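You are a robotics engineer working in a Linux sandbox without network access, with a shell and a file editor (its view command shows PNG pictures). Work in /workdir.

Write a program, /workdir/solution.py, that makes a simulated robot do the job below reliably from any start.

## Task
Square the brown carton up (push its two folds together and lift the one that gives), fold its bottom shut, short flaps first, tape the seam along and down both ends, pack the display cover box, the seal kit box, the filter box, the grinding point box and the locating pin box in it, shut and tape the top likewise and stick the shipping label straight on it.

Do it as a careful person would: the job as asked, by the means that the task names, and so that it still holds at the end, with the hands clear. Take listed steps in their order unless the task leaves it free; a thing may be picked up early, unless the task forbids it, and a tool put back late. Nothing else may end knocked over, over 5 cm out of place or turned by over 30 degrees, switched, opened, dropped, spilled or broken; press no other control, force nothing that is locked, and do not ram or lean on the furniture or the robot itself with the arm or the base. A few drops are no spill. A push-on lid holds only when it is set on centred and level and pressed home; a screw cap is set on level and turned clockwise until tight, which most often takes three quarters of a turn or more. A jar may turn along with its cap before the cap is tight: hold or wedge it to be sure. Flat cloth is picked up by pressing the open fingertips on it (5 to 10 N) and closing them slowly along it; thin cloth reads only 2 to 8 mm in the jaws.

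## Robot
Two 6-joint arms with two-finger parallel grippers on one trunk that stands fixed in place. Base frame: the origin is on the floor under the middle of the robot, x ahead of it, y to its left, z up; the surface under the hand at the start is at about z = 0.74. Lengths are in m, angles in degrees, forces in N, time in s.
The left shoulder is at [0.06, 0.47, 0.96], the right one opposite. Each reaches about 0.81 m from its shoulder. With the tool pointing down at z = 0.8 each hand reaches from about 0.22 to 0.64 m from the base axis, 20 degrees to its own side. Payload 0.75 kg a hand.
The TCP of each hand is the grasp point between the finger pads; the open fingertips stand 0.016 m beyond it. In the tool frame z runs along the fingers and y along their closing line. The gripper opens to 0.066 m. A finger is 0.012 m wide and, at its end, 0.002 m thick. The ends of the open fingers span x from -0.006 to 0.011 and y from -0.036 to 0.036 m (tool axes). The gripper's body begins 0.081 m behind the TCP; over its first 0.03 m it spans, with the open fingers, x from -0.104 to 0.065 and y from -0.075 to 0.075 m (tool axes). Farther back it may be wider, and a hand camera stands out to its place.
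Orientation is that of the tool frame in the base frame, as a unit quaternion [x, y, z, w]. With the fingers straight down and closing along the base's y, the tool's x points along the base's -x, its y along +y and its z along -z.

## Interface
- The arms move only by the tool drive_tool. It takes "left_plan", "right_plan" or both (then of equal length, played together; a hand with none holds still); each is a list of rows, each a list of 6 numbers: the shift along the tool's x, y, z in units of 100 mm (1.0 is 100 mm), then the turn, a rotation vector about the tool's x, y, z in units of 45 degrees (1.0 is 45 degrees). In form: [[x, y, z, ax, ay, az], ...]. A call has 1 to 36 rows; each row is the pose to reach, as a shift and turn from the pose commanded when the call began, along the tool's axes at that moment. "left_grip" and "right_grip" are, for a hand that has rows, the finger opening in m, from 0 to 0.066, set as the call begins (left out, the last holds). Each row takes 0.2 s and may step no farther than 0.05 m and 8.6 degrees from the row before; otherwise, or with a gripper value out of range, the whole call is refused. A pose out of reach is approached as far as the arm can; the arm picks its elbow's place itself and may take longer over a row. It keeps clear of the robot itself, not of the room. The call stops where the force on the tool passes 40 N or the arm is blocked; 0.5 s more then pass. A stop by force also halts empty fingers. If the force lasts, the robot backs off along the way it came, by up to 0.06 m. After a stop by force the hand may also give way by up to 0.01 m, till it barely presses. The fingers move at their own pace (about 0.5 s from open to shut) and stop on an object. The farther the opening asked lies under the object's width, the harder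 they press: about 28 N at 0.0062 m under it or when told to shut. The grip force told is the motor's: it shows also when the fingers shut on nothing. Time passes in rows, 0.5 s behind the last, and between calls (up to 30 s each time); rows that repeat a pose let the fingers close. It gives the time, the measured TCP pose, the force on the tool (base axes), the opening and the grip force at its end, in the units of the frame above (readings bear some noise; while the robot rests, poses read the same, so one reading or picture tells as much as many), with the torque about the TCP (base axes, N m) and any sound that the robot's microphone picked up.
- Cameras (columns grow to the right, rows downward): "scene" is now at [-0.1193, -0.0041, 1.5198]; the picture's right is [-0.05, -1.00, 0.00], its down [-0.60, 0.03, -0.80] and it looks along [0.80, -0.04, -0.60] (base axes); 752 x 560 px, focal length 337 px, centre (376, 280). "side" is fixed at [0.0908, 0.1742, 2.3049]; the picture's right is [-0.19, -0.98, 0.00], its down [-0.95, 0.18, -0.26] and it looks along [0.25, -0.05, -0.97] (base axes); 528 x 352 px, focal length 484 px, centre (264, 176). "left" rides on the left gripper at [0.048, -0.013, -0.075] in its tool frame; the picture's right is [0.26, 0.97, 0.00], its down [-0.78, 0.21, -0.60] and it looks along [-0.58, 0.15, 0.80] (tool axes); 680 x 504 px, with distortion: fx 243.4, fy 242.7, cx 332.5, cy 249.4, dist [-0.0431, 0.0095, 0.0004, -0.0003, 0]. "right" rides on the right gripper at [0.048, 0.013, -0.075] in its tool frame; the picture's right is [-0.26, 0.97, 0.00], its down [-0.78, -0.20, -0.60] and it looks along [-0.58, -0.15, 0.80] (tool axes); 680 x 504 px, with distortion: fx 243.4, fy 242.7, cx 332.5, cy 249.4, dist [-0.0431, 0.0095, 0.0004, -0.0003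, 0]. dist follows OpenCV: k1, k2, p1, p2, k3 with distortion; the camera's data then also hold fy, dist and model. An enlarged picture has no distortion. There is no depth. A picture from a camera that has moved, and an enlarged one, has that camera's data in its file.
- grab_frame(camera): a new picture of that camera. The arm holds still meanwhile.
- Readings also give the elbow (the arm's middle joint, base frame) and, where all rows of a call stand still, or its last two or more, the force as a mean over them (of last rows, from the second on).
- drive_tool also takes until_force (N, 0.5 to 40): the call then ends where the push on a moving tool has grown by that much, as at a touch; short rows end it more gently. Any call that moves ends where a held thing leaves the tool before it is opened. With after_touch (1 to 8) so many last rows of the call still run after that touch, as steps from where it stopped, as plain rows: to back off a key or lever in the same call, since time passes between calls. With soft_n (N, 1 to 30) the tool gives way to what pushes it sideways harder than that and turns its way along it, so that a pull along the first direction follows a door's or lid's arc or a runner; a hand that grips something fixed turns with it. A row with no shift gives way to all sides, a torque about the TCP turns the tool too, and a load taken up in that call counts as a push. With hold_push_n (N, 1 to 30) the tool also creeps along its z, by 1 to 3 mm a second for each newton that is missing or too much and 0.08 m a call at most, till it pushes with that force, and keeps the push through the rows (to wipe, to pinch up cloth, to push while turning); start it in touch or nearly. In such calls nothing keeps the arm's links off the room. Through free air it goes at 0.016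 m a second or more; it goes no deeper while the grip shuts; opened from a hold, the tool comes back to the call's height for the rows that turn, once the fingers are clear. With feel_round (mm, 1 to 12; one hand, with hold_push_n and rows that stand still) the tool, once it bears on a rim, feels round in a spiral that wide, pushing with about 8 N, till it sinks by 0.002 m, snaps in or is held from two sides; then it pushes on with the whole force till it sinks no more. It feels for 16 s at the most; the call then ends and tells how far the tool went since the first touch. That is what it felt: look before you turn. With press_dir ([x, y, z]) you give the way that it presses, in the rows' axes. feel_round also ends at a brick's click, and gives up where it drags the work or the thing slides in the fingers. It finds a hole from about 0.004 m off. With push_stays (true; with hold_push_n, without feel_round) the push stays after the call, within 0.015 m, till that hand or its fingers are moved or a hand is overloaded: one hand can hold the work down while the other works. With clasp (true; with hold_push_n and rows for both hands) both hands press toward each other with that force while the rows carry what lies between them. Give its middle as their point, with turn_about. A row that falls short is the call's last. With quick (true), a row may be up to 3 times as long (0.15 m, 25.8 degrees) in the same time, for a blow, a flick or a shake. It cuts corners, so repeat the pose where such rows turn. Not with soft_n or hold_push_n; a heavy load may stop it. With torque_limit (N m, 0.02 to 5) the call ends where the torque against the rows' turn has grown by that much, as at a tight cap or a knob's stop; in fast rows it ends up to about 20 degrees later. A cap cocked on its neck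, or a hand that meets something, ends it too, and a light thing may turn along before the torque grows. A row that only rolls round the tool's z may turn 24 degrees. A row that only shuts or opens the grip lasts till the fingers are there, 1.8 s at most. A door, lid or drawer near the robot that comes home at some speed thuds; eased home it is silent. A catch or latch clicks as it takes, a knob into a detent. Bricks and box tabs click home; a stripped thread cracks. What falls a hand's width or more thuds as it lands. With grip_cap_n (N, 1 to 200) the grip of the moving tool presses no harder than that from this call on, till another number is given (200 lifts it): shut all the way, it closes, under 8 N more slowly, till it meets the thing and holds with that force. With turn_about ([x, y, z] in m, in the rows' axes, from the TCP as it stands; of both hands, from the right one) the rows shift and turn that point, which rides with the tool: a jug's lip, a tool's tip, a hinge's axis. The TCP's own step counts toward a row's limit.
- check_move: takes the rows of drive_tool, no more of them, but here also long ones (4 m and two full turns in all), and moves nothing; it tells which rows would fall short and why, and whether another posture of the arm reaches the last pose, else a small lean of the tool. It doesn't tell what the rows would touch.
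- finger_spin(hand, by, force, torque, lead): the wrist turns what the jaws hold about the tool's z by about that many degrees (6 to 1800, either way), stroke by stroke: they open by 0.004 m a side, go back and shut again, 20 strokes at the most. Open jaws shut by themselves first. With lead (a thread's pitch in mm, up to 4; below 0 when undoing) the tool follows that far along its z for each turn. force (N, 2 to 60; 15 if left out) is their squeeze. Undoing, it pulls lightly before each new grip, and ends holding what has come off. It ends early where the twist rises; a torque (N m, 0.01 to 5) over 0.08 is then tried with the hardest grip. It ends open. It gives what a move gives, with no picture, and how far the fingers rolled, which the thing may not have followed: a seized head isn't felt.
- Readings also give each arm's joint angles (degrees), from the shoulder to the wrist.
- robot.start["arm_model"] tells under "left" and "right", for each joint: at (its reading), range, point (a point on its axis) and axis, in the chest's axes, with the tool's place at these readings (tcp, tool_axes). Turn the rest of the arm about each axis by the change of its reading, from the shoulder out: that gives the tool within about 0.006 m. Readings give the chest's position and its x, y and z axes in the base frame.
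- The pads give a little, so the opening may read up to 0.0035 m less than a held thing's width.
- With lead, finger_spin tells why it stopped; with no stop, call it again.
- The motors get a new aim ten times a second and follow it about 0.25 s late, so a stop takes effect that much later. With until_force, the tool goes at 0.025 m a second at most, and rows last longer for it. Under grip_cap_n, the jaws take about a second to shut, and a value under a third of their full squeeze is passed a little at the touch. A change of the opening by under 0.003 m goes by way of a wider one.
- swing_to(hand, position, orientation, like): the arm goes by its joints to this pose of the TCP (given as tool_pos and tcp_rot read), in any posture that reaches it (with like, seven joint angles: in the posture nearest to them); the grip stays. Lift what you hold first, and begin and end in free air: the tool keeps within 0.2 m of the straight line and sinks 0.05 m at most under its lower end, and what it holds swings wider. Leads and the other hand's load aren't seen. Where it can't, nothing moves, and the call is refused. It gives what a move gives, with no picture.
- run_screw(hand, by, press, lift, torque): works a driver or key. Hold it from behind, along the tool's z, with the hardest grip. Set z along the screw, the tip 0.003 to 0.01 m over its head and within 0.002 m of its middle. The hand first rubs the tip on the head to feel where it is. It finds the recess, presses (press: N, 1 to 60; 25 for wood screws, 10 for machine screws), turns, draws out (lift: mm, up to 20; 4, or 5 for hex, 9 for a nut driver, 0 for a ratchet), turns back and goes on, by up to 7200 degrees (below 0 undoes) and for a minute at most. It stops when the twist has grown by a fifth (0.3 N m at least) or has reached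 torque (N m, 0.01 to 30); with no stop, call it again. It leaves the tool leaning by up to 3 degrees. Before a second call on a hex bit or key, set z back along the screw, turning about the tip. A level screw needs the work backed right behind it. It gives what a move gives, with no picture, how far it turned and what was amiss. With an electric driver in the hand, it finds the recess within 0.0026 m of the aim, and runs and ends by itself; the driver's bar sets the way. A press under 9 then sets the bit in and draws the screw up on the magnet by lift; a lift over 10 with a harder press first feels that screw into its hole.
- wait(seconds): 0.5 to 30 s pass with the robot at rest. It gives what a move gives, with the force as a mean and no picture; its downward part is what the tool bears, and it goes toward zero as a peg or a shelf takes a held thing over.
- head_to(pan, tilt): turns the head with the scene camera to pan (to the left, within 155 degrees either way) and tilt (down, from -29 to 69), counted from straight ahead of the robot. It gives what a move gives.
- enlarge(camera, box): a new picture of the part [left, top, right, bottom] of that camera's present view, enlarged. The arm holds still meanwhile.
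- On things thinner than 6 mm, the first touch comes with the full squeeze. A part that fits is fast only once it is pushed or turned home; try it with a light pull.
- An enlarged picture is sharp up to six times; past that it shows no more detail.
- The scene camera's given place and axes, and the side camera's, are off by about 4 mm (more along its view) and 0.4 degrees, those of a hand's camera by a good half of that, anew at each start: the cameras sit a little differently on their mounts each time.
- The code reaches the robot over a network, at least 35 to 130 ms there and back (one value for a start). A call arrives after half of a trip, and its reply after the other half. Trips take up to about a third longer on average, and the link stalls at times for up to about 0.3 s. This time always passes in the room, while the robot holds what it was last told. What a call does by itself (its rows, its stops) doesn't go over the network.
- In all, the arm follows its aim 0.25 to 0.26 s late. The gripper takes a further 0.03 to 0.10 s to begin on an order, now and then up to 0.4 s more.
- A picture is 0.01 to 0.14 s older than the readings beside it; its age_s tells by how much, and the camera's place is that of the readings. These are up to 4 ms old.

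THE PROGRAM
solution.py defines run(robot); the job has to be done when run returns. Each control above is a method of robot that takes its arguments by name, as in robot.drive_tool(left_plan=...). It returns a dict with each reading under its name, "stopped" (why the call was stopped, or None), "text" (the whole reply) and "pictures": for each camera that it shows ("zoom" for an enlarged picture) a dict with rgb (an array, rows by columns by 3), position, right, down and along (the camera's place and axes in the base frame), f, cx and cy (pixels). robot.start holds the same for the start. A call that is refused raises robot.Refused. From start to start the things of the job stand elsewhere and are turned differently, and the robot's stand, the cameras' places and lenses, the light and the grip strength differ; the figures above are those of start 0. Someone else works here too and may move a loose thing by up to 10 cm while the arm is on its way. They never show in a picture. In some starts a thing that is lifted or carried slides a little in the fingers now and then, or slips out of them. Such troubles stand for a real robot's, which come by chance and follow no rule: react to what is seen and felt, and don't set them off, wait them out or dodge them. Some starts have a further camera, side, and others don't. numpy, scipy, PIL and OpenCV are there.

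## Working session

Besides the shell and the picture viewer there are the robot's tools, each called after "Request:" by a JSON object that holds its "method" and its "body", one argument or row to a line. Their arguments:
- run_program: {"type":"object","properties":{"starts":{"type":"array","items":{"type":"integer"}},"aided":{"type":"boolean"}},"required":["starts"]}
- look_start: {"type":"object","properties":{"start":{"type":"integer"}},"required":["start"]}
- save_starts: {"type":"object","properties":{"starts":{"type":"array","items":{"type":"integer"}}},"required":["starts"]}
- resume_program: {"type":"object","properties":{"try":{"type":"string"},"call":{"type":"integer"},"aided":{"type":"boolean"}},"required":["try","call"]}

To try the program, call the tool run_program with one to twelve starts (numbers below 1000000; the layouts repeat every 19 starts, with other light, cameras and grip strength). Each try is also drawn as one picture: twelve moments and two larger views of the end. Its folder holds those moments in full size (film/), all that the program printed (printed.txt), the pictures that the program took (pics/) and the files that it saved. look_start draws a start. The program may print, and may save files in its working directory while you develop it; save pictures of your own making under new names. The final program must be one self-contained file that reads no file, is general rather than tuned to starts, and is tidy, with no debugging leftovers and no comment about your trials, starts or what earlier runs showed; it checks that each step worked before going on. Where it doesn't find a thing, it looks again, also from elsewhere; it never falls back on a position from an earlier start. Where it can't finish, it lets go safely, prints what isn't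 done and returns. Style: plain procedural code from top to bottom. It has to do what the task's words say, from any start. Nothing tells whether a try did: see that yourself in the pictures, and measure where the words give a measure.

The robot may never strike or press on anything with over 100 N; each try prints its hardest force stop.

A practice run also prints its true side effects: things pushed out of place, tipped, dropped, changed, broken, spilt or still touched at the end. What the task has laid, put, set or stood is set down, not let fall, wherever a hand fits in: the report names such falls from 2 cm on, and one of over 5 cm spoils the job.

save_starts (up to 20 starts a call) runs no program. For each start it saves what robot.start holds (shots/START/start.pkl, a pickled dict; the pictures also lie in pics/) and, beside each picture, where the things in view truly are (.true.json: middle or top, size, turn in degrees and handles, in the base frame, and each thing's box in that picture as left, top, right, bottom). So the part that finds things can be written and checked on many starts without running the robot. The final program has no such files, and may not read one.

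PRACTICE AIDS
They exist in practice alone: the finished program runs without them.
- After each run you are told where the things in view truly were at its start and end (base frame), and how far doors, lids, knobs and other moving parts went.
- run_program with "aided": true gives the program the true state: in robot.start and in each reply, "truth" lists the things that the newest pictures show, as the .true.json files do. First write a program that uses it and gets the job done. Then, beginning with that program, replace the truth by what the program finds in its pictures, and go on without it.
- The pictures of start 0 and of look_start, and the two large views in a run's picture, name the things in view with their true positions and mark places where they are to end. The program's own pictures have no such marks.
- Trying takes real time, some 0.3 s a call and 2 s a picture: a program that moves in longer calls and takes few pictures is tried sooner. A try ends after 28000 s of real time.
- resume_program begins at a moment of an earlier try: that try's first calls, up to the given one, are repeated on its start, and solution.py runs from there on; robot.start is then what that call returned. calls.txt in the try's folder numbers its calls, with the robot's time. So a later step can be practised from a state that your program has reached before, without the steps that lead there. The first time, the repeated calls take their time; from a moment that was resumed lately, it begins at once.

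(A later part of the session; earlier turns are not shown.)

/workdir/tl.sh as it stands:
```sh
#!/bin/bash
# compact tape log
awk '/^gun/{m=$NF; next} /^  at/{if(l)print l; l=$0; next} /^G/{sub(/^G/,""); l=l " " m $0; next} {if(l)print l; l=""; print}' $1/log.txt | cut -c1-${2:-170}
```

```bash
cd /workdir; for s in 67 68 70 71 72 73 75 80 82 84 85 93; do echo "== $s: $(grep -E "TAPED|FAILED|near wall|Stopped|^STOP|REFUSED|LABEL|LANDED|SKEW|^gun off" runs/092_start$s/log.txt | cut -c1-70 | tr '\n' ';')"; done; diff /tmp/src_090/f_tape.py src/f_tape.py
```

```text
== 67: STRIP FAILED;TAPED False;gun off [0.0094 0.0061 0.    ] -5.384185312788;STRIP FAILED;TAPED False;gun off [0.011  0.0041 0.    ] -5.939826745424744;STRIP FAILED;TAPED False;gun off [0.0163 0.0108 0.    ] -7.502586085998669;STRIP FAILED;TAPED False;gun off [0.0093 0.0062 0.    ] -5.552781337808137;Stopped: the tape does not hold. Not done: taping the bottom, packing,;
== 68: near wall -0.04 True;TAPED True;gun off [0.0047 0.0021 0.    ] 1.1389319967481093;near wall -0.04 True;TAPED True;gun off [0.0079 0.0015 0.    ] 1.708554663589993;LABEL [-0.0012  0.0014 -0.844 ] -0.16257964243009582;
== 70: near wall -0.04 True;TAPED True;gun off [0.0228 0.001  0.    ] 3.8754728367558826;near wall -0.034 True;TAPED True;gun off [ 0.0039 -0.0022  0.    ] 3.714807043197899;LABEL [ 0.0047  0.004  -0.844 ] 180.0799994793064;
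== 71: STRIP FAILED;TAPED False;gun off [0.0067 0.0027 0.    ] -1.894681825231169;near wall -0.04 True;TAPED True;gun off [ 0.0124 -0.0828  0.    ] 16.48118170729842;gun off [0.0113 0.0032 0.    ] -1.4102583756425275;near wall -0.04 True;TAPED True;gun off [0.0075 0.0022 0.    ] -1.760912783991115;LABEL [-0.0014  0.0001 -0.844 ] 180.37277335504112;
== 72: near wall -0.052 True;TAPED True;gun off [ 0.0131 -0.0031  0.    ] 1.5160225426441727;STRIP FAILED;TAPED False;gun off [ 0.0142 -0.0017  0.    ] 2.0501956414820413;near wall -0.046 True;TAPED True;gun off [ 0.0086 -0.002   0.    ] 2.0914479995645916;LABEL [ 0.0029  0.0035 -0.844 ] 179.04056185055504;
== 73: STRIP FAILED;TAPED False;gun off [ 0.0081 -0.0001  0.    ] 1.0097672712022963;STRIP FAILED;TAPED False;gun off [ 0.0085 -0.0029  0.    ] 1.840887694401891;STRIP FAILED;TAPED False;gun off [ 0.0087 -0.0003  0.    ] 1.2338357270342044;STRIP FAILED;TAPED False;gun off [ 0.0086 -0.0043  0.    ] 1.1823295154465598;Stopped: the tape does not hold. Not done: taping the bottom, packing,;
== 75: STRIP FAILED;TAPED False;gun off [0.0069 0.0152 0.    ] -13.184066945453688;STRIP FAILED;TAPED False;gun off [0.0102 0.013  0.    ] -12.98411508966631;STRIP FAILED;TAPED False;gun off [0.0015 0.0321 0.    ] -17.978046140226827;gun off [-0.0024  0.0151  0.    ] -12.611704906796056;STRIP FAILED;TAPED False;gun off [0.0099 0.0132 0.    ] -13.18776789886271;Stopped: the tape does not hold. Not done: taping the bottom, packing,;
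== 80: near wall -0.04 True;TAPED True;gun off [ 0.004  -0.0018  0.    ] 2.7279424384664033;near wall -0.052 True;TAPED True;gun off [ 0.0094 -0.0005  0.    ] 2.2927859382971185;LABEL [ 0.0032 -0.0032 -0.844 ] 180.91365376717928;
== 82: STRIP FAILED;TAPED False;gun off [0.0069 0.0034 0.    ] -1.3670181888521213;STOP 244 drive_tool stopped in row 4 (right hand): the held thing left;STRIP FAILED;TAPED False;STOP 294 drive_tool stopped in row 12 (right hand): the held thing lef;gun off [-0.0016 -0.0013  0.    ] -2.0576573614326836;STRIP FAILED;TAPED False;gun off [0.0058 0.0021 0.    ] -0.8238248104742887;STRIP FAILED;TAPED False;gun off [0.0298 0.0015 0.    ] -0.9708333689188446;Stopped: the tape does not hold. Not done: taping the bottom, packing,;
== 84: near wall -0.046 True;TAPED True;gun off [ 0.0091 -0.0014  0.    ] 2.195190601998191;near wall -0.046 True;TAPED True;gun off [ 0.0124 -0.0027  0.    ] 2.509978130494847;LABEL [ 0.0001  0.0017 -0.844 ] 179.42953731550497;
== 85: STRIP FAILED;TAPED False;gun off [0.0059 0.0014 0.    ] 1.5913809867641326;STRIP FAILED;TAPED False;gun off [ 0.0089 -0.0004  0.    ] 1.2524066605859705;STRIP FAILED;TAPED False;gun off [0.0076 0.0022 0.    ] 0.8425460548801187;near wall -0.052 True;TAPED True;gun off [0.0086 0.0004 0.    ] 2.0330372794555434;REFUSED it found no way there; nothing moved [  55.   40.   50.  -13. ;STRIP FAILED;TAPED False;gun off [0.01   0.0007 0.    ] 2.007807914714382;STRIP FAILED;TAPED False;gun off [ 0.0107 -0.0018  0.    ] 2.074448216374826;STRIP FAILED;TAPED False;gun off [ 0.0056 -0.0003  0.    ] 2.33970904836187;STRIP FAILED;TAPED False;gun off [0.0092 0.0028 0.    ] 1.5503205927333816;Stopped: the tape does not hold. Not done: taping the top, labelling.;
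== 93: near wall -0.034 True;TAPED True;gun off [0.0056 0.0153 0.    ] -16.081907158169816;near wall -0.052 True;TAPED True;gun off [0.0032 0.0155 0.    ] -15.821761495074707;REFUSED it found no way there; nothing moved [-17.  -8. 107.  -0.  81.;LABEL [ 0.0147 -0.0054 -0.844 ] 179.85064232258978;
183c183,185
<     """Lead the roller to a place told from the seam's middle; the left hand pushes back. Returns what was heard."""
---
>     """Lead the roller to a place told from the seam's middle; the left hand pushes back. Returns what was heard.
> 
>     Pressed down, the roller is left in its track: pulling it sideways would only turn the gun in the jaws."""
184a187,188
>     left = np.cross(Z, along)
>     track = np.clip((roller_place() - centre) @ left, -0.012, 0.012) * (down > 5)
187c191
<                    right=roller_at(centre - ahead * along + (top_height() + up) * Z, -along, rise, -forward * along - down * Z))
---
>                    right=roller_at(centre - ahead * along + track * left + (top_height() + up) * Z, -along, rise, -forward * along - down * Z))
265,266c269,274
< def hold_beside_seam():
<     centre, along = state["carton"]
---
> def change_hold(hold):
>     state["hold"] = hold
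>     move(left=[shifted(measured("left"), 0.04 * Z), shifted(hold, 0.04 * Z), shifted(hold, 0), hold], step=0.025)
> 
> 
> def beside_seam(centre, along):
268,270c276
<     axes, point = aim(heading(-left), 35), centre + top_height() * Z + 0.03 * along + 0.058 * left
<     state["hold"] = tip_at(point, axes, -18 * Z)
<     move(left=[shifted(measured("left"), 0.04 * Z), tip_at(point + 0.04 * Z, axes), tip_at(point, axes), state["hold"]], step=0.025)
---
>     return tip_at(centre + top_height() * Z + 0.03 * along + 0.058 * left, aim(heading(-left), 35), -18 * Z)
284c290
<         return cv2.remap(light, pixels, None, cv2.INTER_LINEAR, borderMode=cv2.BORDER_REPLICATE)[0] @ np.array([(2, -1.5, 0), (1, 0, 0)]).T
---
>         return cv2.remap(light, pixels, None, cv2.INTER_LINEAR, borderMode=cv2.BORDER_REPLICATE)[0] @ np.array([(2, -1.5, 0), (1, 0, 0), (0, 0, 0.7)]).T
287c293
<     return (contrast > 0.06).all()
---
>     return (contrast[:-2] > 0.06).mean() > 0.4 and (contrast[-2:] > 0.1).all()
292c298
<     beside = False
---
>     beside = laid_before = False
293a300,301
>         if beside:
>             change_hold(astride_seam(*state["carton"]))
295a304
>         beside = False
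298,300c307,308
<             if not beside:
<                 hold_beside_seam()
<                 beside = True
---
>             change_hold(beside_seam(*state["carton"]))
>             beside = True
311c319
<         taped = laid and tape_shows(); note('TAPED', taped); mark('taped')
---
>         taped, laid_before = laid and (laid_before or tape_shows()), laid or laid_before; note('TAPED', taped); mark('taped')
```

```bash
cd /workdir; ./tl.sh runs/092_start67 150 | head -150
```

```text
calib 18 {'left': array([ 1.7243,  0.3049, -0.676 , -4.1008, -0.0095,  0.    ]), 'right': array([ 0.4308,  0.0303, -0.2447, -0.3625, -0.6782,  0.    ]
asides [0.0052 0.0049 0.0054]
asides [-0.0001 -0.0003 -0.0005]
block white [  0.6583   0.3678 163.2741] 0.27
block white [  0.6584   0.3679 163.722 ] 0.27
block white [  0.6663   0.3804 138.2658] 0.11
block white [  0.6925   0.3517 253.2737] 0.11
block white [ 0.437   0.3353 24.1096] 0.62
block green [ 0.31    0.4337 78.9148] 0.6
block yellow [ 0.4512  0.4813 81.7535] 0.61
block red [ 0.5329 -0.3431 37.3946] 0.18
block red [ 0.5334 -0.341  47.0708] 0.18
block red [ 0.5293 -0.3503 13.0578] 0.18
block red [  0.5335  -0.3421 113.5682] 0.17
block red [ 0.294   0.3177 24.9266] 0.63
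block blue [ 0.3581 -0.5181 65.1245] 0.63
block white [  0.6066   0.3292 163.7791] 0.65
match [-0.0029  0.0014  0.      0.      0.      6.203 ] 0.471
MARK finding the things 69 t 61.0
 
slots [  0.369   0.464   0.095 -98.   ]
match [  0.4581   0.093  -97.2009] 0.264
stance (np.float64(3.627274973747522), (0, (15, 0)))
table l tip [0.473 0.215 0.743] err [-0. -2.  4.] rot [-0.3 -0.  -0.5] F [-10.   6.  12.] w 0.0 q [ 21.  37. 106.  60.  30. -42.]
table r tip [ 0.425 -0.162  0.747] err [-1.  0.  4.] rot [-0.2  0.1  0. ] F [-6. -6. 14.] w 0.0305 q [ 33.  36. 101.  28.  34.  18.]
rise 0.0003133883239067837
hinge l tip [0.473 0.215 0.744] err [-0.  0. -2.] rot [-0.1  0.1  0.3] F [2. 1. 4.] w 0.0 q [ 21.  37. 106.  60.  29. -42.]
hinge r tip [ 0.426 -0.156  0.755] err [-0.  2.  0.] rot [ 0.2 -0.   0.4] F [ 6.  5. -4.] w 0.03 q [ 33.  35. 100.  28.  35.  19.]
touch l tip [0.47  0.194 0.744] err [-0.  1. -2.] rot [ 0.1 -0.   0.5] F [-6.  8.  6.] w 0.0 q [ 24.  37. 105.  59.  28. -39.]
touch r tip [ 0.427 -0.157  0.755] err [0. 0. 0.] rot [ 0.2 -0.1  0.3] F [ 5.  3. -4.] w 0.0302 q [ 33.  35. 100.  28.  34.  19.]
pinch l tip [0.472 0.193 0.744] err [-0. -6.  2.] rot [-0.5 -0.6 -0.3] F [ 2.  7. 10.] w 0.0 q [ 24.  37. 105.  60.  28. -40.]
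pinch r tip [ 0.427 -0.157  0.755] err [0. 1. 1.] rot [ 0.3 -0.1  0.1] F [-1. -8. -3.] w 0.0319 q [ 33.  35. 100.  28.  35.  19.]
12 0
14 1
17 4
26 8
36 15
82 l tip [0.378 0.103 0.747] err [-2. -5.  1.] rot [-0.5 -0.3 -0.2] F [ 6. -1. -6.] w 0.0 q [ 37.  37. 107.  67.  30. -22.]
82 r tip [ 0.378 -0.118  0.903] err [-2.  5.  3.] rot [ 0.3 -0.1  0.3] F [6. 1. 2.] w 0.03 q [ 37.  16. 102.  33.  47.  17.]
133 l tip [0.38  0.208 0.948] err [-0. -0.  2.] rot [0.1 0.1 0.2] F [ 0. -0. -4.] w 0.0 q [ 23.   4. 111.  39.  56.   3.]
133 r tip [ 0.388 -0.008  0.861] err [ 8. -8.  0.] rot [-0.5 -0.2 -0.4] F [-7. -8. 10.] w 0.0297 q [47. 34. 82. 28. 45. 31.]
 
88 l tip [0.382 0.208 0.951] err [ 1. -0.  5.] rot [-0.  -0.2  0.2] F [ 2. -0. -2.] w 0.0 q [ 23.   4. 111.  39.  56.   3.]
88 r tip [ 0.378 -0.104  0.903] err [-2.  3.  2.] rot [0.1 0.2 0.2] F [5. 5. 2.] w 0.0297 q [ 39.  18. 100.  32.  48.  19.]
 
match [  0.3772  -0.021  -90.6735  92.2042] 0.298
 
MARK squaring up 97 t 109.0
 
clamped l tip [0.373 0.095 0.817] err [-0.  1. -0.] rot [0.5 0.2 0.3] F [-3. 15.  1.] w 0.03 q [  31.   32.  116.   98.   48. -142.]
clamped r tip [ 0.371 -0.138  0.82 ] err [-0. -1.  0.] rot [ 0.2 -0.2 -0. ] F [ -1. -14.  -0.] w 0.03 q [  26.   29.  122.   97.   52. -147.]
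 
match [  0.3789  -0.0212 -90.5494  89.6794] 0.291
turned l tip [0.38  0.112 0.922] err [ 1. -1. -1.] rot [ 0.1 -0.1 -0.1] F [ 6.  7. -6.] w 0.03 q [ 24.  32. 119. 111.  79. -63.]
turned r tip [ 0.383 -0.115  0.921] err [ 2. -1. -2.] rot [ 0.3 -0.2  0. ] F [ 4. -7. -6.] w 0.03 q [ 23.  32. 119. 110.  79. -63.]
 
match [  0.3848  -0.     -89.5801  -1.0479  -1.6457   1.1702   2.6727  -0.988 ] 0.31
 
MARK stood 112 t 131.0
155 l tip [0.38  0.083 0.876] err [-5. -9. -0.] rot [-0.5 -0.6 -1.1] F [-4. -2.  2.] w 0.0 q [48. 29. 81.  6. 63. 44.]
155 r tip [ 0.38  -0.085  0.876] err [-5.  7. -1.] rot [ 0.3 -0.1  1.2] F [-2.  1.  4.] w 0.0 q [47. 29. 81.  6. 64. 44.]
 
match [  0.3841   0.0001 -89.6056  -1.8895  87.9081  87.8794   2.7927  -1.8246] 0.273
MARK short 126 t 165.6
yawed r tip [ 0.347 -0.099  0.955] err [-1.  0.  1.] rot [ 0.1 -0.1  0.3] F [-7. -6.  0.] w 0.0027 q [45. 27. 71. 14. 88. 69.]
match [  0.3901  -0.0341 -27.6084  -1.9407  87.7475  87.2902   0.0187  -1.4817] 0.232
90 l tip [ 0.401 -0.014  0.922] err [-1. -2. -1.] rot [-0.2  0.1 -0.2] F [-1. -2. 10.] w 0.0 q [41. 38. 68. 48. 63.  4.]
90 r tip [ 0.379 -0.055  0.921] err [ 1.  1. -1.] rot [ 0.1  0.  -0.1] F [ 4.  2. 10.] w 0.0 q [37. 24. 93. 53. 54. -4.]
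 
match [  0.3882  -0.0362 -26.5047  -1.4044  90.036   89.9772  90.2327  89.9894] 0.263
MARK shutting the bottom 147 t 198.9
 
match [-0.0028  0.0014  0.      0.      0.      6.1652] 0.471
hub off [0.008 0.12 ]
MARK gun 159 t 217.5
 0.39 h -148 -19 23 r90 y2 n-5 | None | tw-2 dr48 0.47 s -145 -20 25 r91 y5 n-5 | None | tw1 dr49
  at -145 -27 -> -143 -26  0.4 h -141 -2 -27 r90 y-0 n-2 | None | tw1 dr48
  at -126 -27 -> -106 -26 rip 0.4 h -130 -3 -30 r85 y-2 n-2 | None | tw-6 dr48
  at -126 -27 -> -116 -27  0.37 h -133 14 -30 r86 y-9 n2 | None | tw-15 dr44
  at -126 -34 -> -130 -34  0.37 h -132 6 -34 r89 y-1 n-1 | None | tw-17 dr43
  at -126 -40 -> -132 -39  0.38 h -132 2 -39 r90 y0 n-2 | None | tw-17 dr43
  at -126 -46 -> -132 -44 rip 0.38 h -132 1 -44 r90 y1 n-2 | None | tw-17 dr43
  at -126 -27 -> -132 -29 rip
  at -126 -5 -> -130 -3 rip 0.38 h -130 2 -2 r90 y1 n-2 | None | tw-17 dr43
  at -126 -2 -> -127 3 rip 0.37 h -126 -2 3 r88 y1 n-3 | None | tw-17 dr43
  at -126 13 -> -117 13  0.36 h -84 -7 20 r99 y6 n-2 | None | tw-5 dr44
match [  0.3879  -0.0382 -26.5913  -1.197   89.9506  90.0308  90.1482  90.0033] 0.232
  at -95 16 -> -87 18  0.38 h -87 -2 17 r89 y-0 n-2 | None | tw-5 dr43 0.46 s -83 -1 19 r90 y-1 n-2 | None | tw-5 dr43
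  at -90 12 -> -80 9 rip 0.38 h -68 11 12 r89 y3 n2 | None | tw-0 dr39
  at -70 12 -> -63 13  0.39 h -63 12 13 r76 y-0 n-1 | None | tw-0 dr38
  at -45 12 -> -39 13  0.38 h -40 16 13 r75 y0 n-1 | None | tw-0 dr37
match [  0.3898  -0.0356 -26.5529  -2.3706  89.9823  90.0337  90.0206  89.8658] 0.262
 
MARK aside 195 t 256.6
  at -15 12 -> -11 13 
  at 15 12 -> 20 13 
   198 heard: snap
  at 40 12 -> 44 13 snap
  at 65 12 -> 69 13  0.39 h 69 20 14 r76 y0 n-1 | None | tw0 dr35
  at 90 12 -> 88 14  0.39 h 88 17 14 r75 y0 n-1 | None | tw0 dr35
  at 90 12 -> 94 13  0.39 h 90 18 16 r48 y0 n-0 | None | tw-1 dr32
  at 90 12 -> 92 5  0.39 h 83 18 18 r26 y-1 n1 | None | tw-6 dr31
  at 106 12 -> 103 11  0.37 h 96 14 18 r27 y-2 n0 | None | tw-9 dr31
  at 116 14 -> 116 13 rip 0.35 h 149 2 -19 r43 y2 n-4 | None | tw4 dr31
  at 130 10 -> 129 10  0.37 h 131 3 8 r31 y-1 n-0 | None | tw5 dr30
  at 126 -6 -> 127 -6  0.38 h 127 0 -6 r30 y-2 n-1 | None | tw5 dr30
  at 126 -6 -> 118 -5  0.36 h 125 1 -13 r32 y1 n-3 | None | tw10 dr29
  at 126 -6 -> 118 -5  0.35 h 124 4 -13 r32 y2 n-2 | None | tw13 dr28
  at 126 -6 -> 116 -4 rip 0.34 h 122 2 -12 r31 y1 n-2 | None | tw16 dr27
  at 147 -12 -> 146 -11 
   222 heard: snap
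  at 147 101 -> 146 103 snap
STRIP FAILED
match [  0.3912  -0.0342 -26.3801  -2.4754  90.0628  90.0028  90.1266  89.5942] 0.29
TAPED False
MARK taped 224 t 292.8
match [-0.0033  0.0017  0.      0.      0.      5.8528] 0.46
match [-0.0033  0.0018  0.      0.      0.      5.8668] 0.46
hub off [0.008 0.12 ]
MARK gun 248 t 335.2
 0.39 h -158 -4 21 r88 y-1 n-3 | None | tw-3 dr46 0.47 s -154 -5 22 r89 y2 n-3 | None | tw0 dr46
  at -145 -27 -> -146 -26  0.4 h -146 -1 -27 r90 y0 n-2 | None | tw0 dr46
  at -126 -27 -> -108 -24 rip 0.4 h -128 -4 -28 r86 y-2 n-2 | None | tw-6 dr45
  at -126 -27 -> -109 -26  0.37 h -132 12 -29 r85 y-9 n3 | None | tw-16 dr40
  at -126 -34 -> -129 -33  0.38 h -131 6 -33 r89 y-1 n-0 | None | tw-17 dr39
  at -126 -40 -> -131 -38  0.39 h -130 0 -38 r90 y0 n-2 | None | tw-17 dr39
  at -126 -46 -> -130 -43  0.39 h -130 -1 -42 r90 y1 n-3 | None | tw-17 dr40
  at -126 -52 -> -130 -50 rip 0.38 h -130 -2 -50 r90 y1 n-3 | None | tw-16 dr40
  at -126 -27 -> -129 -29 rip
  at -126 -5 -> -129 -5 rip 0.38 h -129 1 -5 r90 y1 n-2 | None | tw-16 dr40
  at -126 -2 -> -125 4 rip 0.38 h -124 -2 4 r89 y0 n-3 | None | tw-16 dr40
  at -126 13 -> -117 13  0.37 h -85 -6 21 r98 y6 n-1 | None | tw-5 dr40
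match [  0.3877  -0.0337 -26.2126  -2.4424  89.9265  90.0063  90.4703  89.55  ] 0.207
  at -95 16 -> -85 18  0.39 h -86 -4 17 r89 y-0 n-2 | None | tw-5 dr40 0.43 s -83 -2 18 r89 y-1 n-2 | None | tw-5 dr40
  at -90 12 -> -79 8 rip 0.38 h -68 9 12 r89 y2 n3 | None | tw-1 dr36
  at -70 12 -> -62 13  0.38 h -59 12 13 r77 y0 n-1 | None | tw0 dr34
  at -45 12 -> -38 13  0.38 h -39 17 13 r75 y0 n-1 | None | tw-0 dr33
match [  0.3911  -0.0331 -26.3032  -2.4054  90.04    89.9971  90.5041  89.8293] 0.253
 
MARK aside 285 t 376.8
  at -15 12 -> -9 12 
  at 15 12 -> 21 12 
   288 heard: snap
  at 40 12 -> 46 12 snap
  at 65 12 -> 72 12  0.38 h 72 19 13 r76 y0 n-1 | None | tw-0 dr31
  at 90 12 -> 87 13  0.38 h 87 18 13 r75 y0 n-1 | None | tw-0 dr30
  at 90 12 -> 95 12  0.37 h 88 19 17 r48 y0 n0 | None | tw-3 dr27
  at 90 12 -> 92 4  0.37 h 81 25 20 r25 y-0 n3 | None | tw-10 dr24
  at 106 12 -> 102 12  0.35 h 96 21 20 r27 y-0 n2 | None | tw-13 dr21
  at 116 14 -> 116 11 rip 0.35 h 162 -1 -28 r49 y2 n-4 | None | tw6 dr21
```

```bash
cd /workdir; rm -rf /tmp/src_092; cp -r src /tmp/src_092; cat src/f_tape.py; cat /tmp/q5.py
```

```text
# ---------------------------------------------------------------- taping

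GUN_WEIGHT, GUN_MASS_CENTRE = 4.5, vec(0.11, 0.005, 0)
GUN_GRIP = vec(0.045, 0, -0.005)
GUN_SLIP = vec(0.01, 0, -0.002)         # in the tool frame, as it droops
GUN_DROOP = 45                          # lifted, it turns in the jaws until its tail meets the gripper
GUN_LEAN = 2                            # keeps it against that stop when it is pressed down
WALL_PUSH, TOP_PUSH = 8, 10
AT_WALL = LENGTH / 2 + ROLLER_RADIUS


class Mishap(Exception):
    """This strip of tape has gone wrong; another may be laid."""


def carry_gun(axes, roller):
    """Note the gun's axes and its roller's place in the tool frame."""
    state["gun"] = axes, roller
    state["right"].update(contact=roller, load=(GUN_WEIGHT, roller + axes @ (GUN_MASS_CENTRE - ROLLER)))


def gun_axes(run, rise):
    """The gun running along run, handle ahead and raised by rise."""
    u, w = -cos(rise) * run - sin(rise) * Z, np.cross(Z, run)
    return np.column_stack([u, np.cross(w, u), w]) @ rot(Y, GUN_LEAN)


def roller_at(point, run, rise, push=NO_PUSH):
    axes, roller = state["gun"]
    tool = gun_axes(run, rise) @ axes.T
    return pose(point - tool @ roller, tool, push)


def roller_place():
    position, axes, _ = measured("right")
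    return position + axes @ state["gun"][1]


def fit_gun(picture, held, spread, hiding=np.zeros((0, 4, 3)), **options):
    """How well a picture shows the gun, and its axes and roller in the tool frame; the search begins from held."""
    (position, tool, _), (axes, roller) = measured("right"), held
    shape = gun_at(picture, position + tool @ (roller - axes @ ROLLER), tool @ axes, GUN_GRIP, tool, hiding)
    found, merit = fit(picture, edge_field(picture), shape, np.zeros(6), spread, **options)
    note('gun', found, round(merit, 2)); sketch(picture, shape, found)
    turned_axes = Rotation.from_rotvec(found[3:], degrees=True).as_matrix() @ axes
    return merit, (turned_axes, roller + found[:3] + (turned_axes - axes) @ (ROLLER - GUN_GRIP))


def follow_gun():
    """The gun turns in the jaws under load: follow that by its roll in the hand's camera."""
    before, picture = state["roll"], hand_view("right", (0, 0, 0.58, 0.43))
    fits = [fit_gun(picture, before, (0.007, 0.003, 0.007, 4, 12, 14), blurs=(20, 9, 4), rows=160, rounds=18)]
    if fits[0][0] < 0.27:
        fits.append(fit_gun(picture, before, (0.012, 0.005, 0.012, 12, 18, 32), blurs=(30, 15, 8, 4), rows=300))
    merit, (axes, roller) = max(fits, key=lambda each: each[0])
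    state["gun unseen"] = 0 if merit > 0.2 else state["gun unseen"] + 1
    if merit > 0.2:
        turn, state["roll"] = axes @ before[0].T, (axes, roller)
        carry_gun(turn @ state["gun"][0], roller + turn @ (state["gun"][1] - before[1]))
    if state["gun unseen"] > 1 or not holds_gun():
        raise Mishap
    centre,along=state['carton']; gstate('h',centre+top_height()*Z,-along)


def gun_twist():
    """By how many degrees the load has pried the handle round between the fingers."""
    return abs(wrap(heading(state["roll"][0][:, 1]) - heading(state["roll at rest"][0][:, 1])))


def sight_gun():
    """Take the arm's and the hand camera's errors out of the gun's place, with the scene camera."""
    follow_gun()
    centre, along = state["carton"]
    carton = block_shape(vec(LENGTH, WIDTH, HEIGHT), top_height() - HEIGHT)(np.array([[*centre[:2], heading(along)]]))[1][0]
    picture = look_at(roller_place() + 0.1 * Z, 0.15)
    merit, seen = fit_gun(picture, state["gun"], (0.004, 0.004, 0.004, 3, 3, 7), carton)
    if merit > 0.22:
        carry_gun(*seen)
    gstate('s',centre+top_height()*Z,-along)


def gun_arc(handle, u):
    """Poses of the right hand from the lying gun's handle up round its nose; and two high above it, the second turned aside."""
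    v = np.cross(Z, u)
    axes, handle = frame(-Z, -v), handle + GUN_HEIGHT * Z
    twist = inverse("right", pose(handle, axes))[5] % 360 - 360
    axes = rot(Z, min(0, twist + 171)) @ axes
    start = handle + GUN_GRIP[0] * u + GUN_GRIP[2] * Z
    nose = start + (ROLLER[0] + ROLLER_RADIUS - GUN_GRIP[0]) * u
    arc = [within_reach("right", pose(nose + rot(v, angle) @ (start - nose), axes)) for angle in np.linspace(0, GUN_DROOP, 6)]
    high = vec(min(start[0], 0.48), start[1], start[2] + 0.27)
    return arc, pose(high, axes), pose(high, rot(Z, -100) @ axes)


def lead_gun(poses, step):
    """Go through poses, and on after a stop: the handle settling in the jaws can cause one."""
    for _ in range(3):
        if not move(right=poses, step=step) or not holds_gun():
            return
        poses = poses[np.argmin([np.linalg.norm(each[0] - wanted("right")[0]) for each in poses]):]


def bring_gun(target):
    """Go through free air; the swing at the end makes up for any stop on the way."""
    move(right=target, step=0.03)
    swing("right", target)


def gun_is_at(handle, u):
    """Whether the hand's camera shows the roll's red hub where it is expected."""
    picture = hand_view("right", (0, 0, 1, 1))
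    hub = handle + rot(Z, heading(u)) @ ROLL + (GUN_HEIGHT + TAPE_WIDTH / 2) * Z
    patches = blobs(ndimage.binary_opening(painted(picture, "red"), iterations=2), 300)
    off = [np.linalg.norm(cv2.minEnclosingCircle(np.float32(on_plane(picture, pixels, hub[2])[:, :2]))[0] - hub[:2]) for pixels in patches]
    note('hub off', np.round(off, 3))
    return min(off, default=1) < 0.016


def holds_gun():
    return 0.014 < opening("right") < 0.03


def take_gun(slipped=False):
    """Take the lying gun by its handle and raise it. Its place is where it lies, unless it slipped there."""
    for _ in range(4):
        park("right")
        handle, u = state["things"]["gun"] = search("tape gun", find_gun)
        if np.linalg.norm(handle - state["gun's place"][0]) > 0.03 and not slipped:
            state["gun's place"] = handle, u
        arc, high, aside = gun_arc(handle, u)
        swing("right", within_reach("right", shifted(arc[0], 0.1 * Z)))
        grip("right", 0.055)
        if not gun_is_at(handle, u):
            continue
        move(right=arc[0])
        settle("right")
        grip("right", 0, grip_cap_n=12)
        if holds_gun():
            lying = frame(Z, np.cross(Z, u))
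            axes = high[1].T @ rot(lying[:, 1], GUN_DROOP) @ lying
            carry_gun(axes, axes @ (ROLLER - GUN_GRIP) + GUN_SLIP)
            state.update({"roll": state["gun"], "gun unseen": 0})
            lead_gun(arc[1:], 0.025)
            if move(right=high, right_grip=0, grip_cap_n=200):
                swing("right", high)
            bring_gun(aside)
            if holds_gun():
                return
            slipped = True
        state["right"].update(contact=TIP, load=None)
        move(right=shifted(wanted("right"), 0.1 * Z), right_grip=0.055, grip_cap_n=200)
    raise Trouble("the tape gun cannot be taken")


def put_gun_back():
    """Lower the gun onto its nose and lay it on its side; if it slips on the way, take it up again."""
    place, way = state["gun's place"]
    arc, high, aside = gun_arc(place, way)
    for _ in range(4):
        bring_gun(aside)
        bring_gun(high)
        lead_gun([within_reach("right", shifted(arc[-1], 0.06 * Z)), arc[-1]], 0.03)
        state["right"].update(contact=TIP, load=None)
        if holds_gun():
            lead_gun(arc[-2::-1], 0.015); rep('gun down', 'right')
        if holds_gun() and measured("right")[0][2] > arc[0][0][2] + 0.02:
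            carry_gun(*state["gun"])
            bring_gun(high)
            continue
        grip("right", 0.055)
        move(right=within_reach("right", shifted(wanted("right"), 0.15 * Z)))
        park("right")
        handle, u = state["things"]["gun"] = search("tape gun", find_gun); note('gun off', handle - place, heading(u) - heading(way))
        if np.linalg.norm(handle - place) < 0.03 and u @ way > cos(18):
            return
        take_gun(slipped=True)
    raise Trouble("the tape gun cannot be put back")


def roll(ahead, up, rise, forward=0.0, down=0.0, follow=True):
    """Lead the roller to a place told from the seam's middle; the left hand pushes back. Returns what was heard.

    Pressed down, the roller is left in its track: pulling it sideways would only turn the gun in the jaws."""
    centre, along = state["carton"]
    left = np.cross(Z, along)
    track = np.clip((roller_place() - centre) @ left, -0.012, 0.012) * (down > 5)
    state["sounds"] = ""
    stopped = move(left=shifted(state["hold"], 0, state["hold"][2] + 0.7 * forward * along), step=0.009,
                   right=roller_at(centre - ahead * along + track * left + (top_height() + up) * Z, -along, rise, -forward * along - down * Z))
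    d=roller_place()-centre-top_height()*Z; note('  at %.0f %.0f -> %.0f %.0f'%(ahead*1000,up*1000,-d@along*1000,d[2]*1000), state["sounds"])
    if follow:
        if stopped and stopped != "out of reach":
            raise Mishap
        follow_gun()
    return state["sounds"]


def run_down_wall(ahead, rise, push):
    """Roll down an end wall, at most to its middle. Returns how far, and whether the tape was heard to come off."""
    rips = 0
    for step, up in enumerate((-0.027, -0.027, -0.034, -0.04, -0.046, -0.052)):
        rips += "rip" in roll(ahead, up, rise, push())
        if rips > 1 or (rips and step > 1 and roller_place()[2] < top_height() - 0.05):
            break
    return up, rips > 0


def tape_far_end():
    """The far wall, its edge and the start of the seam."""
    def push():
        return np.interp(gun_twist(), (7, 15), (WALL_PUSH, 3.5))

    centre, along = state["carton"]
    for rise in (90, 87, 84, 81):
        ready = roller_at(centre + 0.15 * along + (top_height() + 0.025) * Z, -along, rise)
        if wrist_reach("right", ready) < REACH + 0.01:
            break
    move(right=[shifted(ready, -0.1 * Y), ready])
    sight_gun()
    state["roll at rest"] = state["roll"]
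    roll(-0.145, -0.027, rise)
    settle("right")
    _, stuck = run_down_wall(-AT_WALL, rise, push)
    roll(-AT_WALL, -0.027, rise, push(), follow=False)
    heard = roll(-AT_WALL, -0.005, rise, push())
    heard += roll(-AT_WALL, -0.002, rise - 2, 3) + roll(-AT_WALL, 0.013, rise - 2, 2)
    match_carton(SHUT, 2)
    heard += roll(-0.095, 0.016, rise - 2, 1.5, follow=False)
    sight_gun()
    heard += "".join(roll(ahead, ROLLER_RADIUS, rise, 2, TOP_PUSH) for ahead, rise in ((-0.09, rise - 6), (-0.07, 75), (-0.045, 75)))
    if not stuck or "snap" in heard or heard.count("rip") < 2:
        raise Mishap


def tape_near_end():
    """The rest of the seam and the near wall, then the cut."""
    heard = "".join(roll(ahead, ROLLER_RADIUS, 75, 1.5, TOP_PUSH, follow=ahead > 0.04) for ahead in (-0.015, 0.015, 0.04, 0.065))
    heard += "".join(roll(0.09, ROLLER_RADIUS, rise, 0, 9) for rise in (75, 50, 30))
    for ahead, up, down in ((0.106, 0.012, 7), (0.116, 0.014, 1), (0.13, 0.01, 0)):
        heard += roll(ahead, up, 30, 0, down)
    heard += "".join(roll(AT_WALL, -0.006, 30, -push) for push in (0, 3.5, 5.5, 7))
    if "snap" in heard:
        raise Mishap
    up, stuck = run_down_wall(AT_WALL, 30, lambda: -7); note('near wall', up, stuck)
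    cut_tape(up)


def cut_tape(up):
    """Tip the gun until its blade meets the tape, and draw it away."""
    for rise in (38, 45, 52, 60):
        if "snap" in roll(AT_WALL, up, rise, -5, follow=False):
            break
    roll(0.16, up, rise, follow=False)
    roll(0.17, 1 - top_height(), 60, follow=False)


def lift_gun_off():
    """Raise the gun from wherever it is, until any tape on it has torn off."""
    centre, along = state["carton"]
    ahead = (centre - roller_place()) @ along
    clear = ahead + 0.025 * np.sign(ahead) * (roller_place()[2] < top_height())
    rise = np.degrees(np.arcsin(np.clip(-(measured("right")[1] @ state["gun"][0])[2, 0], -1, 1)))
    roll(clear, roller_place()[2] - top_height(), rise, follow=False)
    roll(clear, HIGH - top_height(), 60, follow=False)


def change_hold(hold):
    state["hold"] = hold
    move(left=[shifted(measured("left"), 0.04 * Z), shifted(hold, 0.04 * Z), shifted(hold, 0), hold], step=0.025)


def beside_seam(centre, along):
    left = np.cross(Z, along)
    return tip_at(centre + top_height() * Z + 0.03 * along + 0.058 * left, aim(heading(-left), 35), -18 * Z)


def tape_shows():
    """Whether the scene camera sees tape all along the seam and on the near wall: redder than the card beside it, or glaring."""
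    centre, along = state["carton"]
    top, right = centre + top_height() * Z, np.cross(along, Z)
    picture = look_at(top - 0.03 * along, 0.15)
    light = np.log(cv2.GaussianBlur(np.float32(picture["rgb"]) + 5, (0, 0), 2))
    spots = np.array([top + ahead * along for ahead in np.linspace(-0.095, 0.095, 11)]
                     + [top - LENGTH / 2 * along - down * Z for down in (0.016, 0.03)])

    def seen(aside):
        pixels = np.float32(project(picture, spots + aside * right) - 0.5)[None]
        return cv2.remap(light, pixels, None, cv2.INTER_LINEAR, borderMode=cv2.BORDER_REPLICATE)[0] @ np.array([(2, -1.5, 0), (1, 0, 0), (0, 0, 0.7)]).T

    contrast = (np.maximum(seen(0.006), seen(0.014)) - seen(0.038)).max(axis=1); note('tape shows', contrast.round(2)); cv2.imwrite('s%04d.jpg' % DEV['n'], picture['rgb'][:, :, ::-1])
    return (contrast[:-2] > 0.06).mean() > 0.4 and (contrast[-2:] > 0.1).all()


def tape_seam():
    """One strip along the seam and down both ends, while the left hand holds the flaps shut."""
    beside = laid_before = False
    for _ in range(4):
        if beside:
            change_hold(astride_seam(*state["carton"]))
        take_gun(); mark('gun')
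        move(left=state["hold"], step=0.009)
        beside = False
        try:
            tape_far_end()
            change_hold(beside_seam(*state["carton"]))
            beside = True
            find_carton(SHUT, leeway=2); cart(); mark('aside')
            tape_near_end()
            laid = True
        except Mishap:
            lift_gun_off(); note('STRIP FAILED')
            laid = False
        if not holds_gun():
            raise Trouble("the tape gun is lost")
        shift("right", -0.22 * Y)
        find_carton(SHUT, leeway=2)
        taped, laid_before = laid and (laid_before or tape_shows()), laid or laid_before; note('TAPED', taped); mark('taped')
        put_gun_back()
        if taped:
            break
    shift("left", 0.1 * Z)
    park("left")
    if not taped or min(find_carton(SHUT)[2:]) < 78:
        raise Trouble("the tape does not hold")
import sys,pickle,base64,glob,numpy as np
for d in sorted(glob.glob('/workdir/runs/090_*')):
    o=[];cur=None
    for l in open(d+'/states.txt'):
        n,b=eval(l[7:]); s=pickle.loads(base64.b64decode(b))
        if s['right'].get('load') and 'carton' in s:
            q=np.delete(s['readings']['right_joint angles'],2)
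            if cur is None: cur=[99,0,0,0]
            if abs(q[4])<cur[0]: cur=[abs(q[4]),n,q[3],s['bottom up']]
        elif cur: o.append(cur); cur=None
    print(d[-7:],' '.join('%s q5 %.0f q4 %.0f @%d;'%('B' if c[3] else 'T',c[0],c[2],c[1]) for c in o))
```

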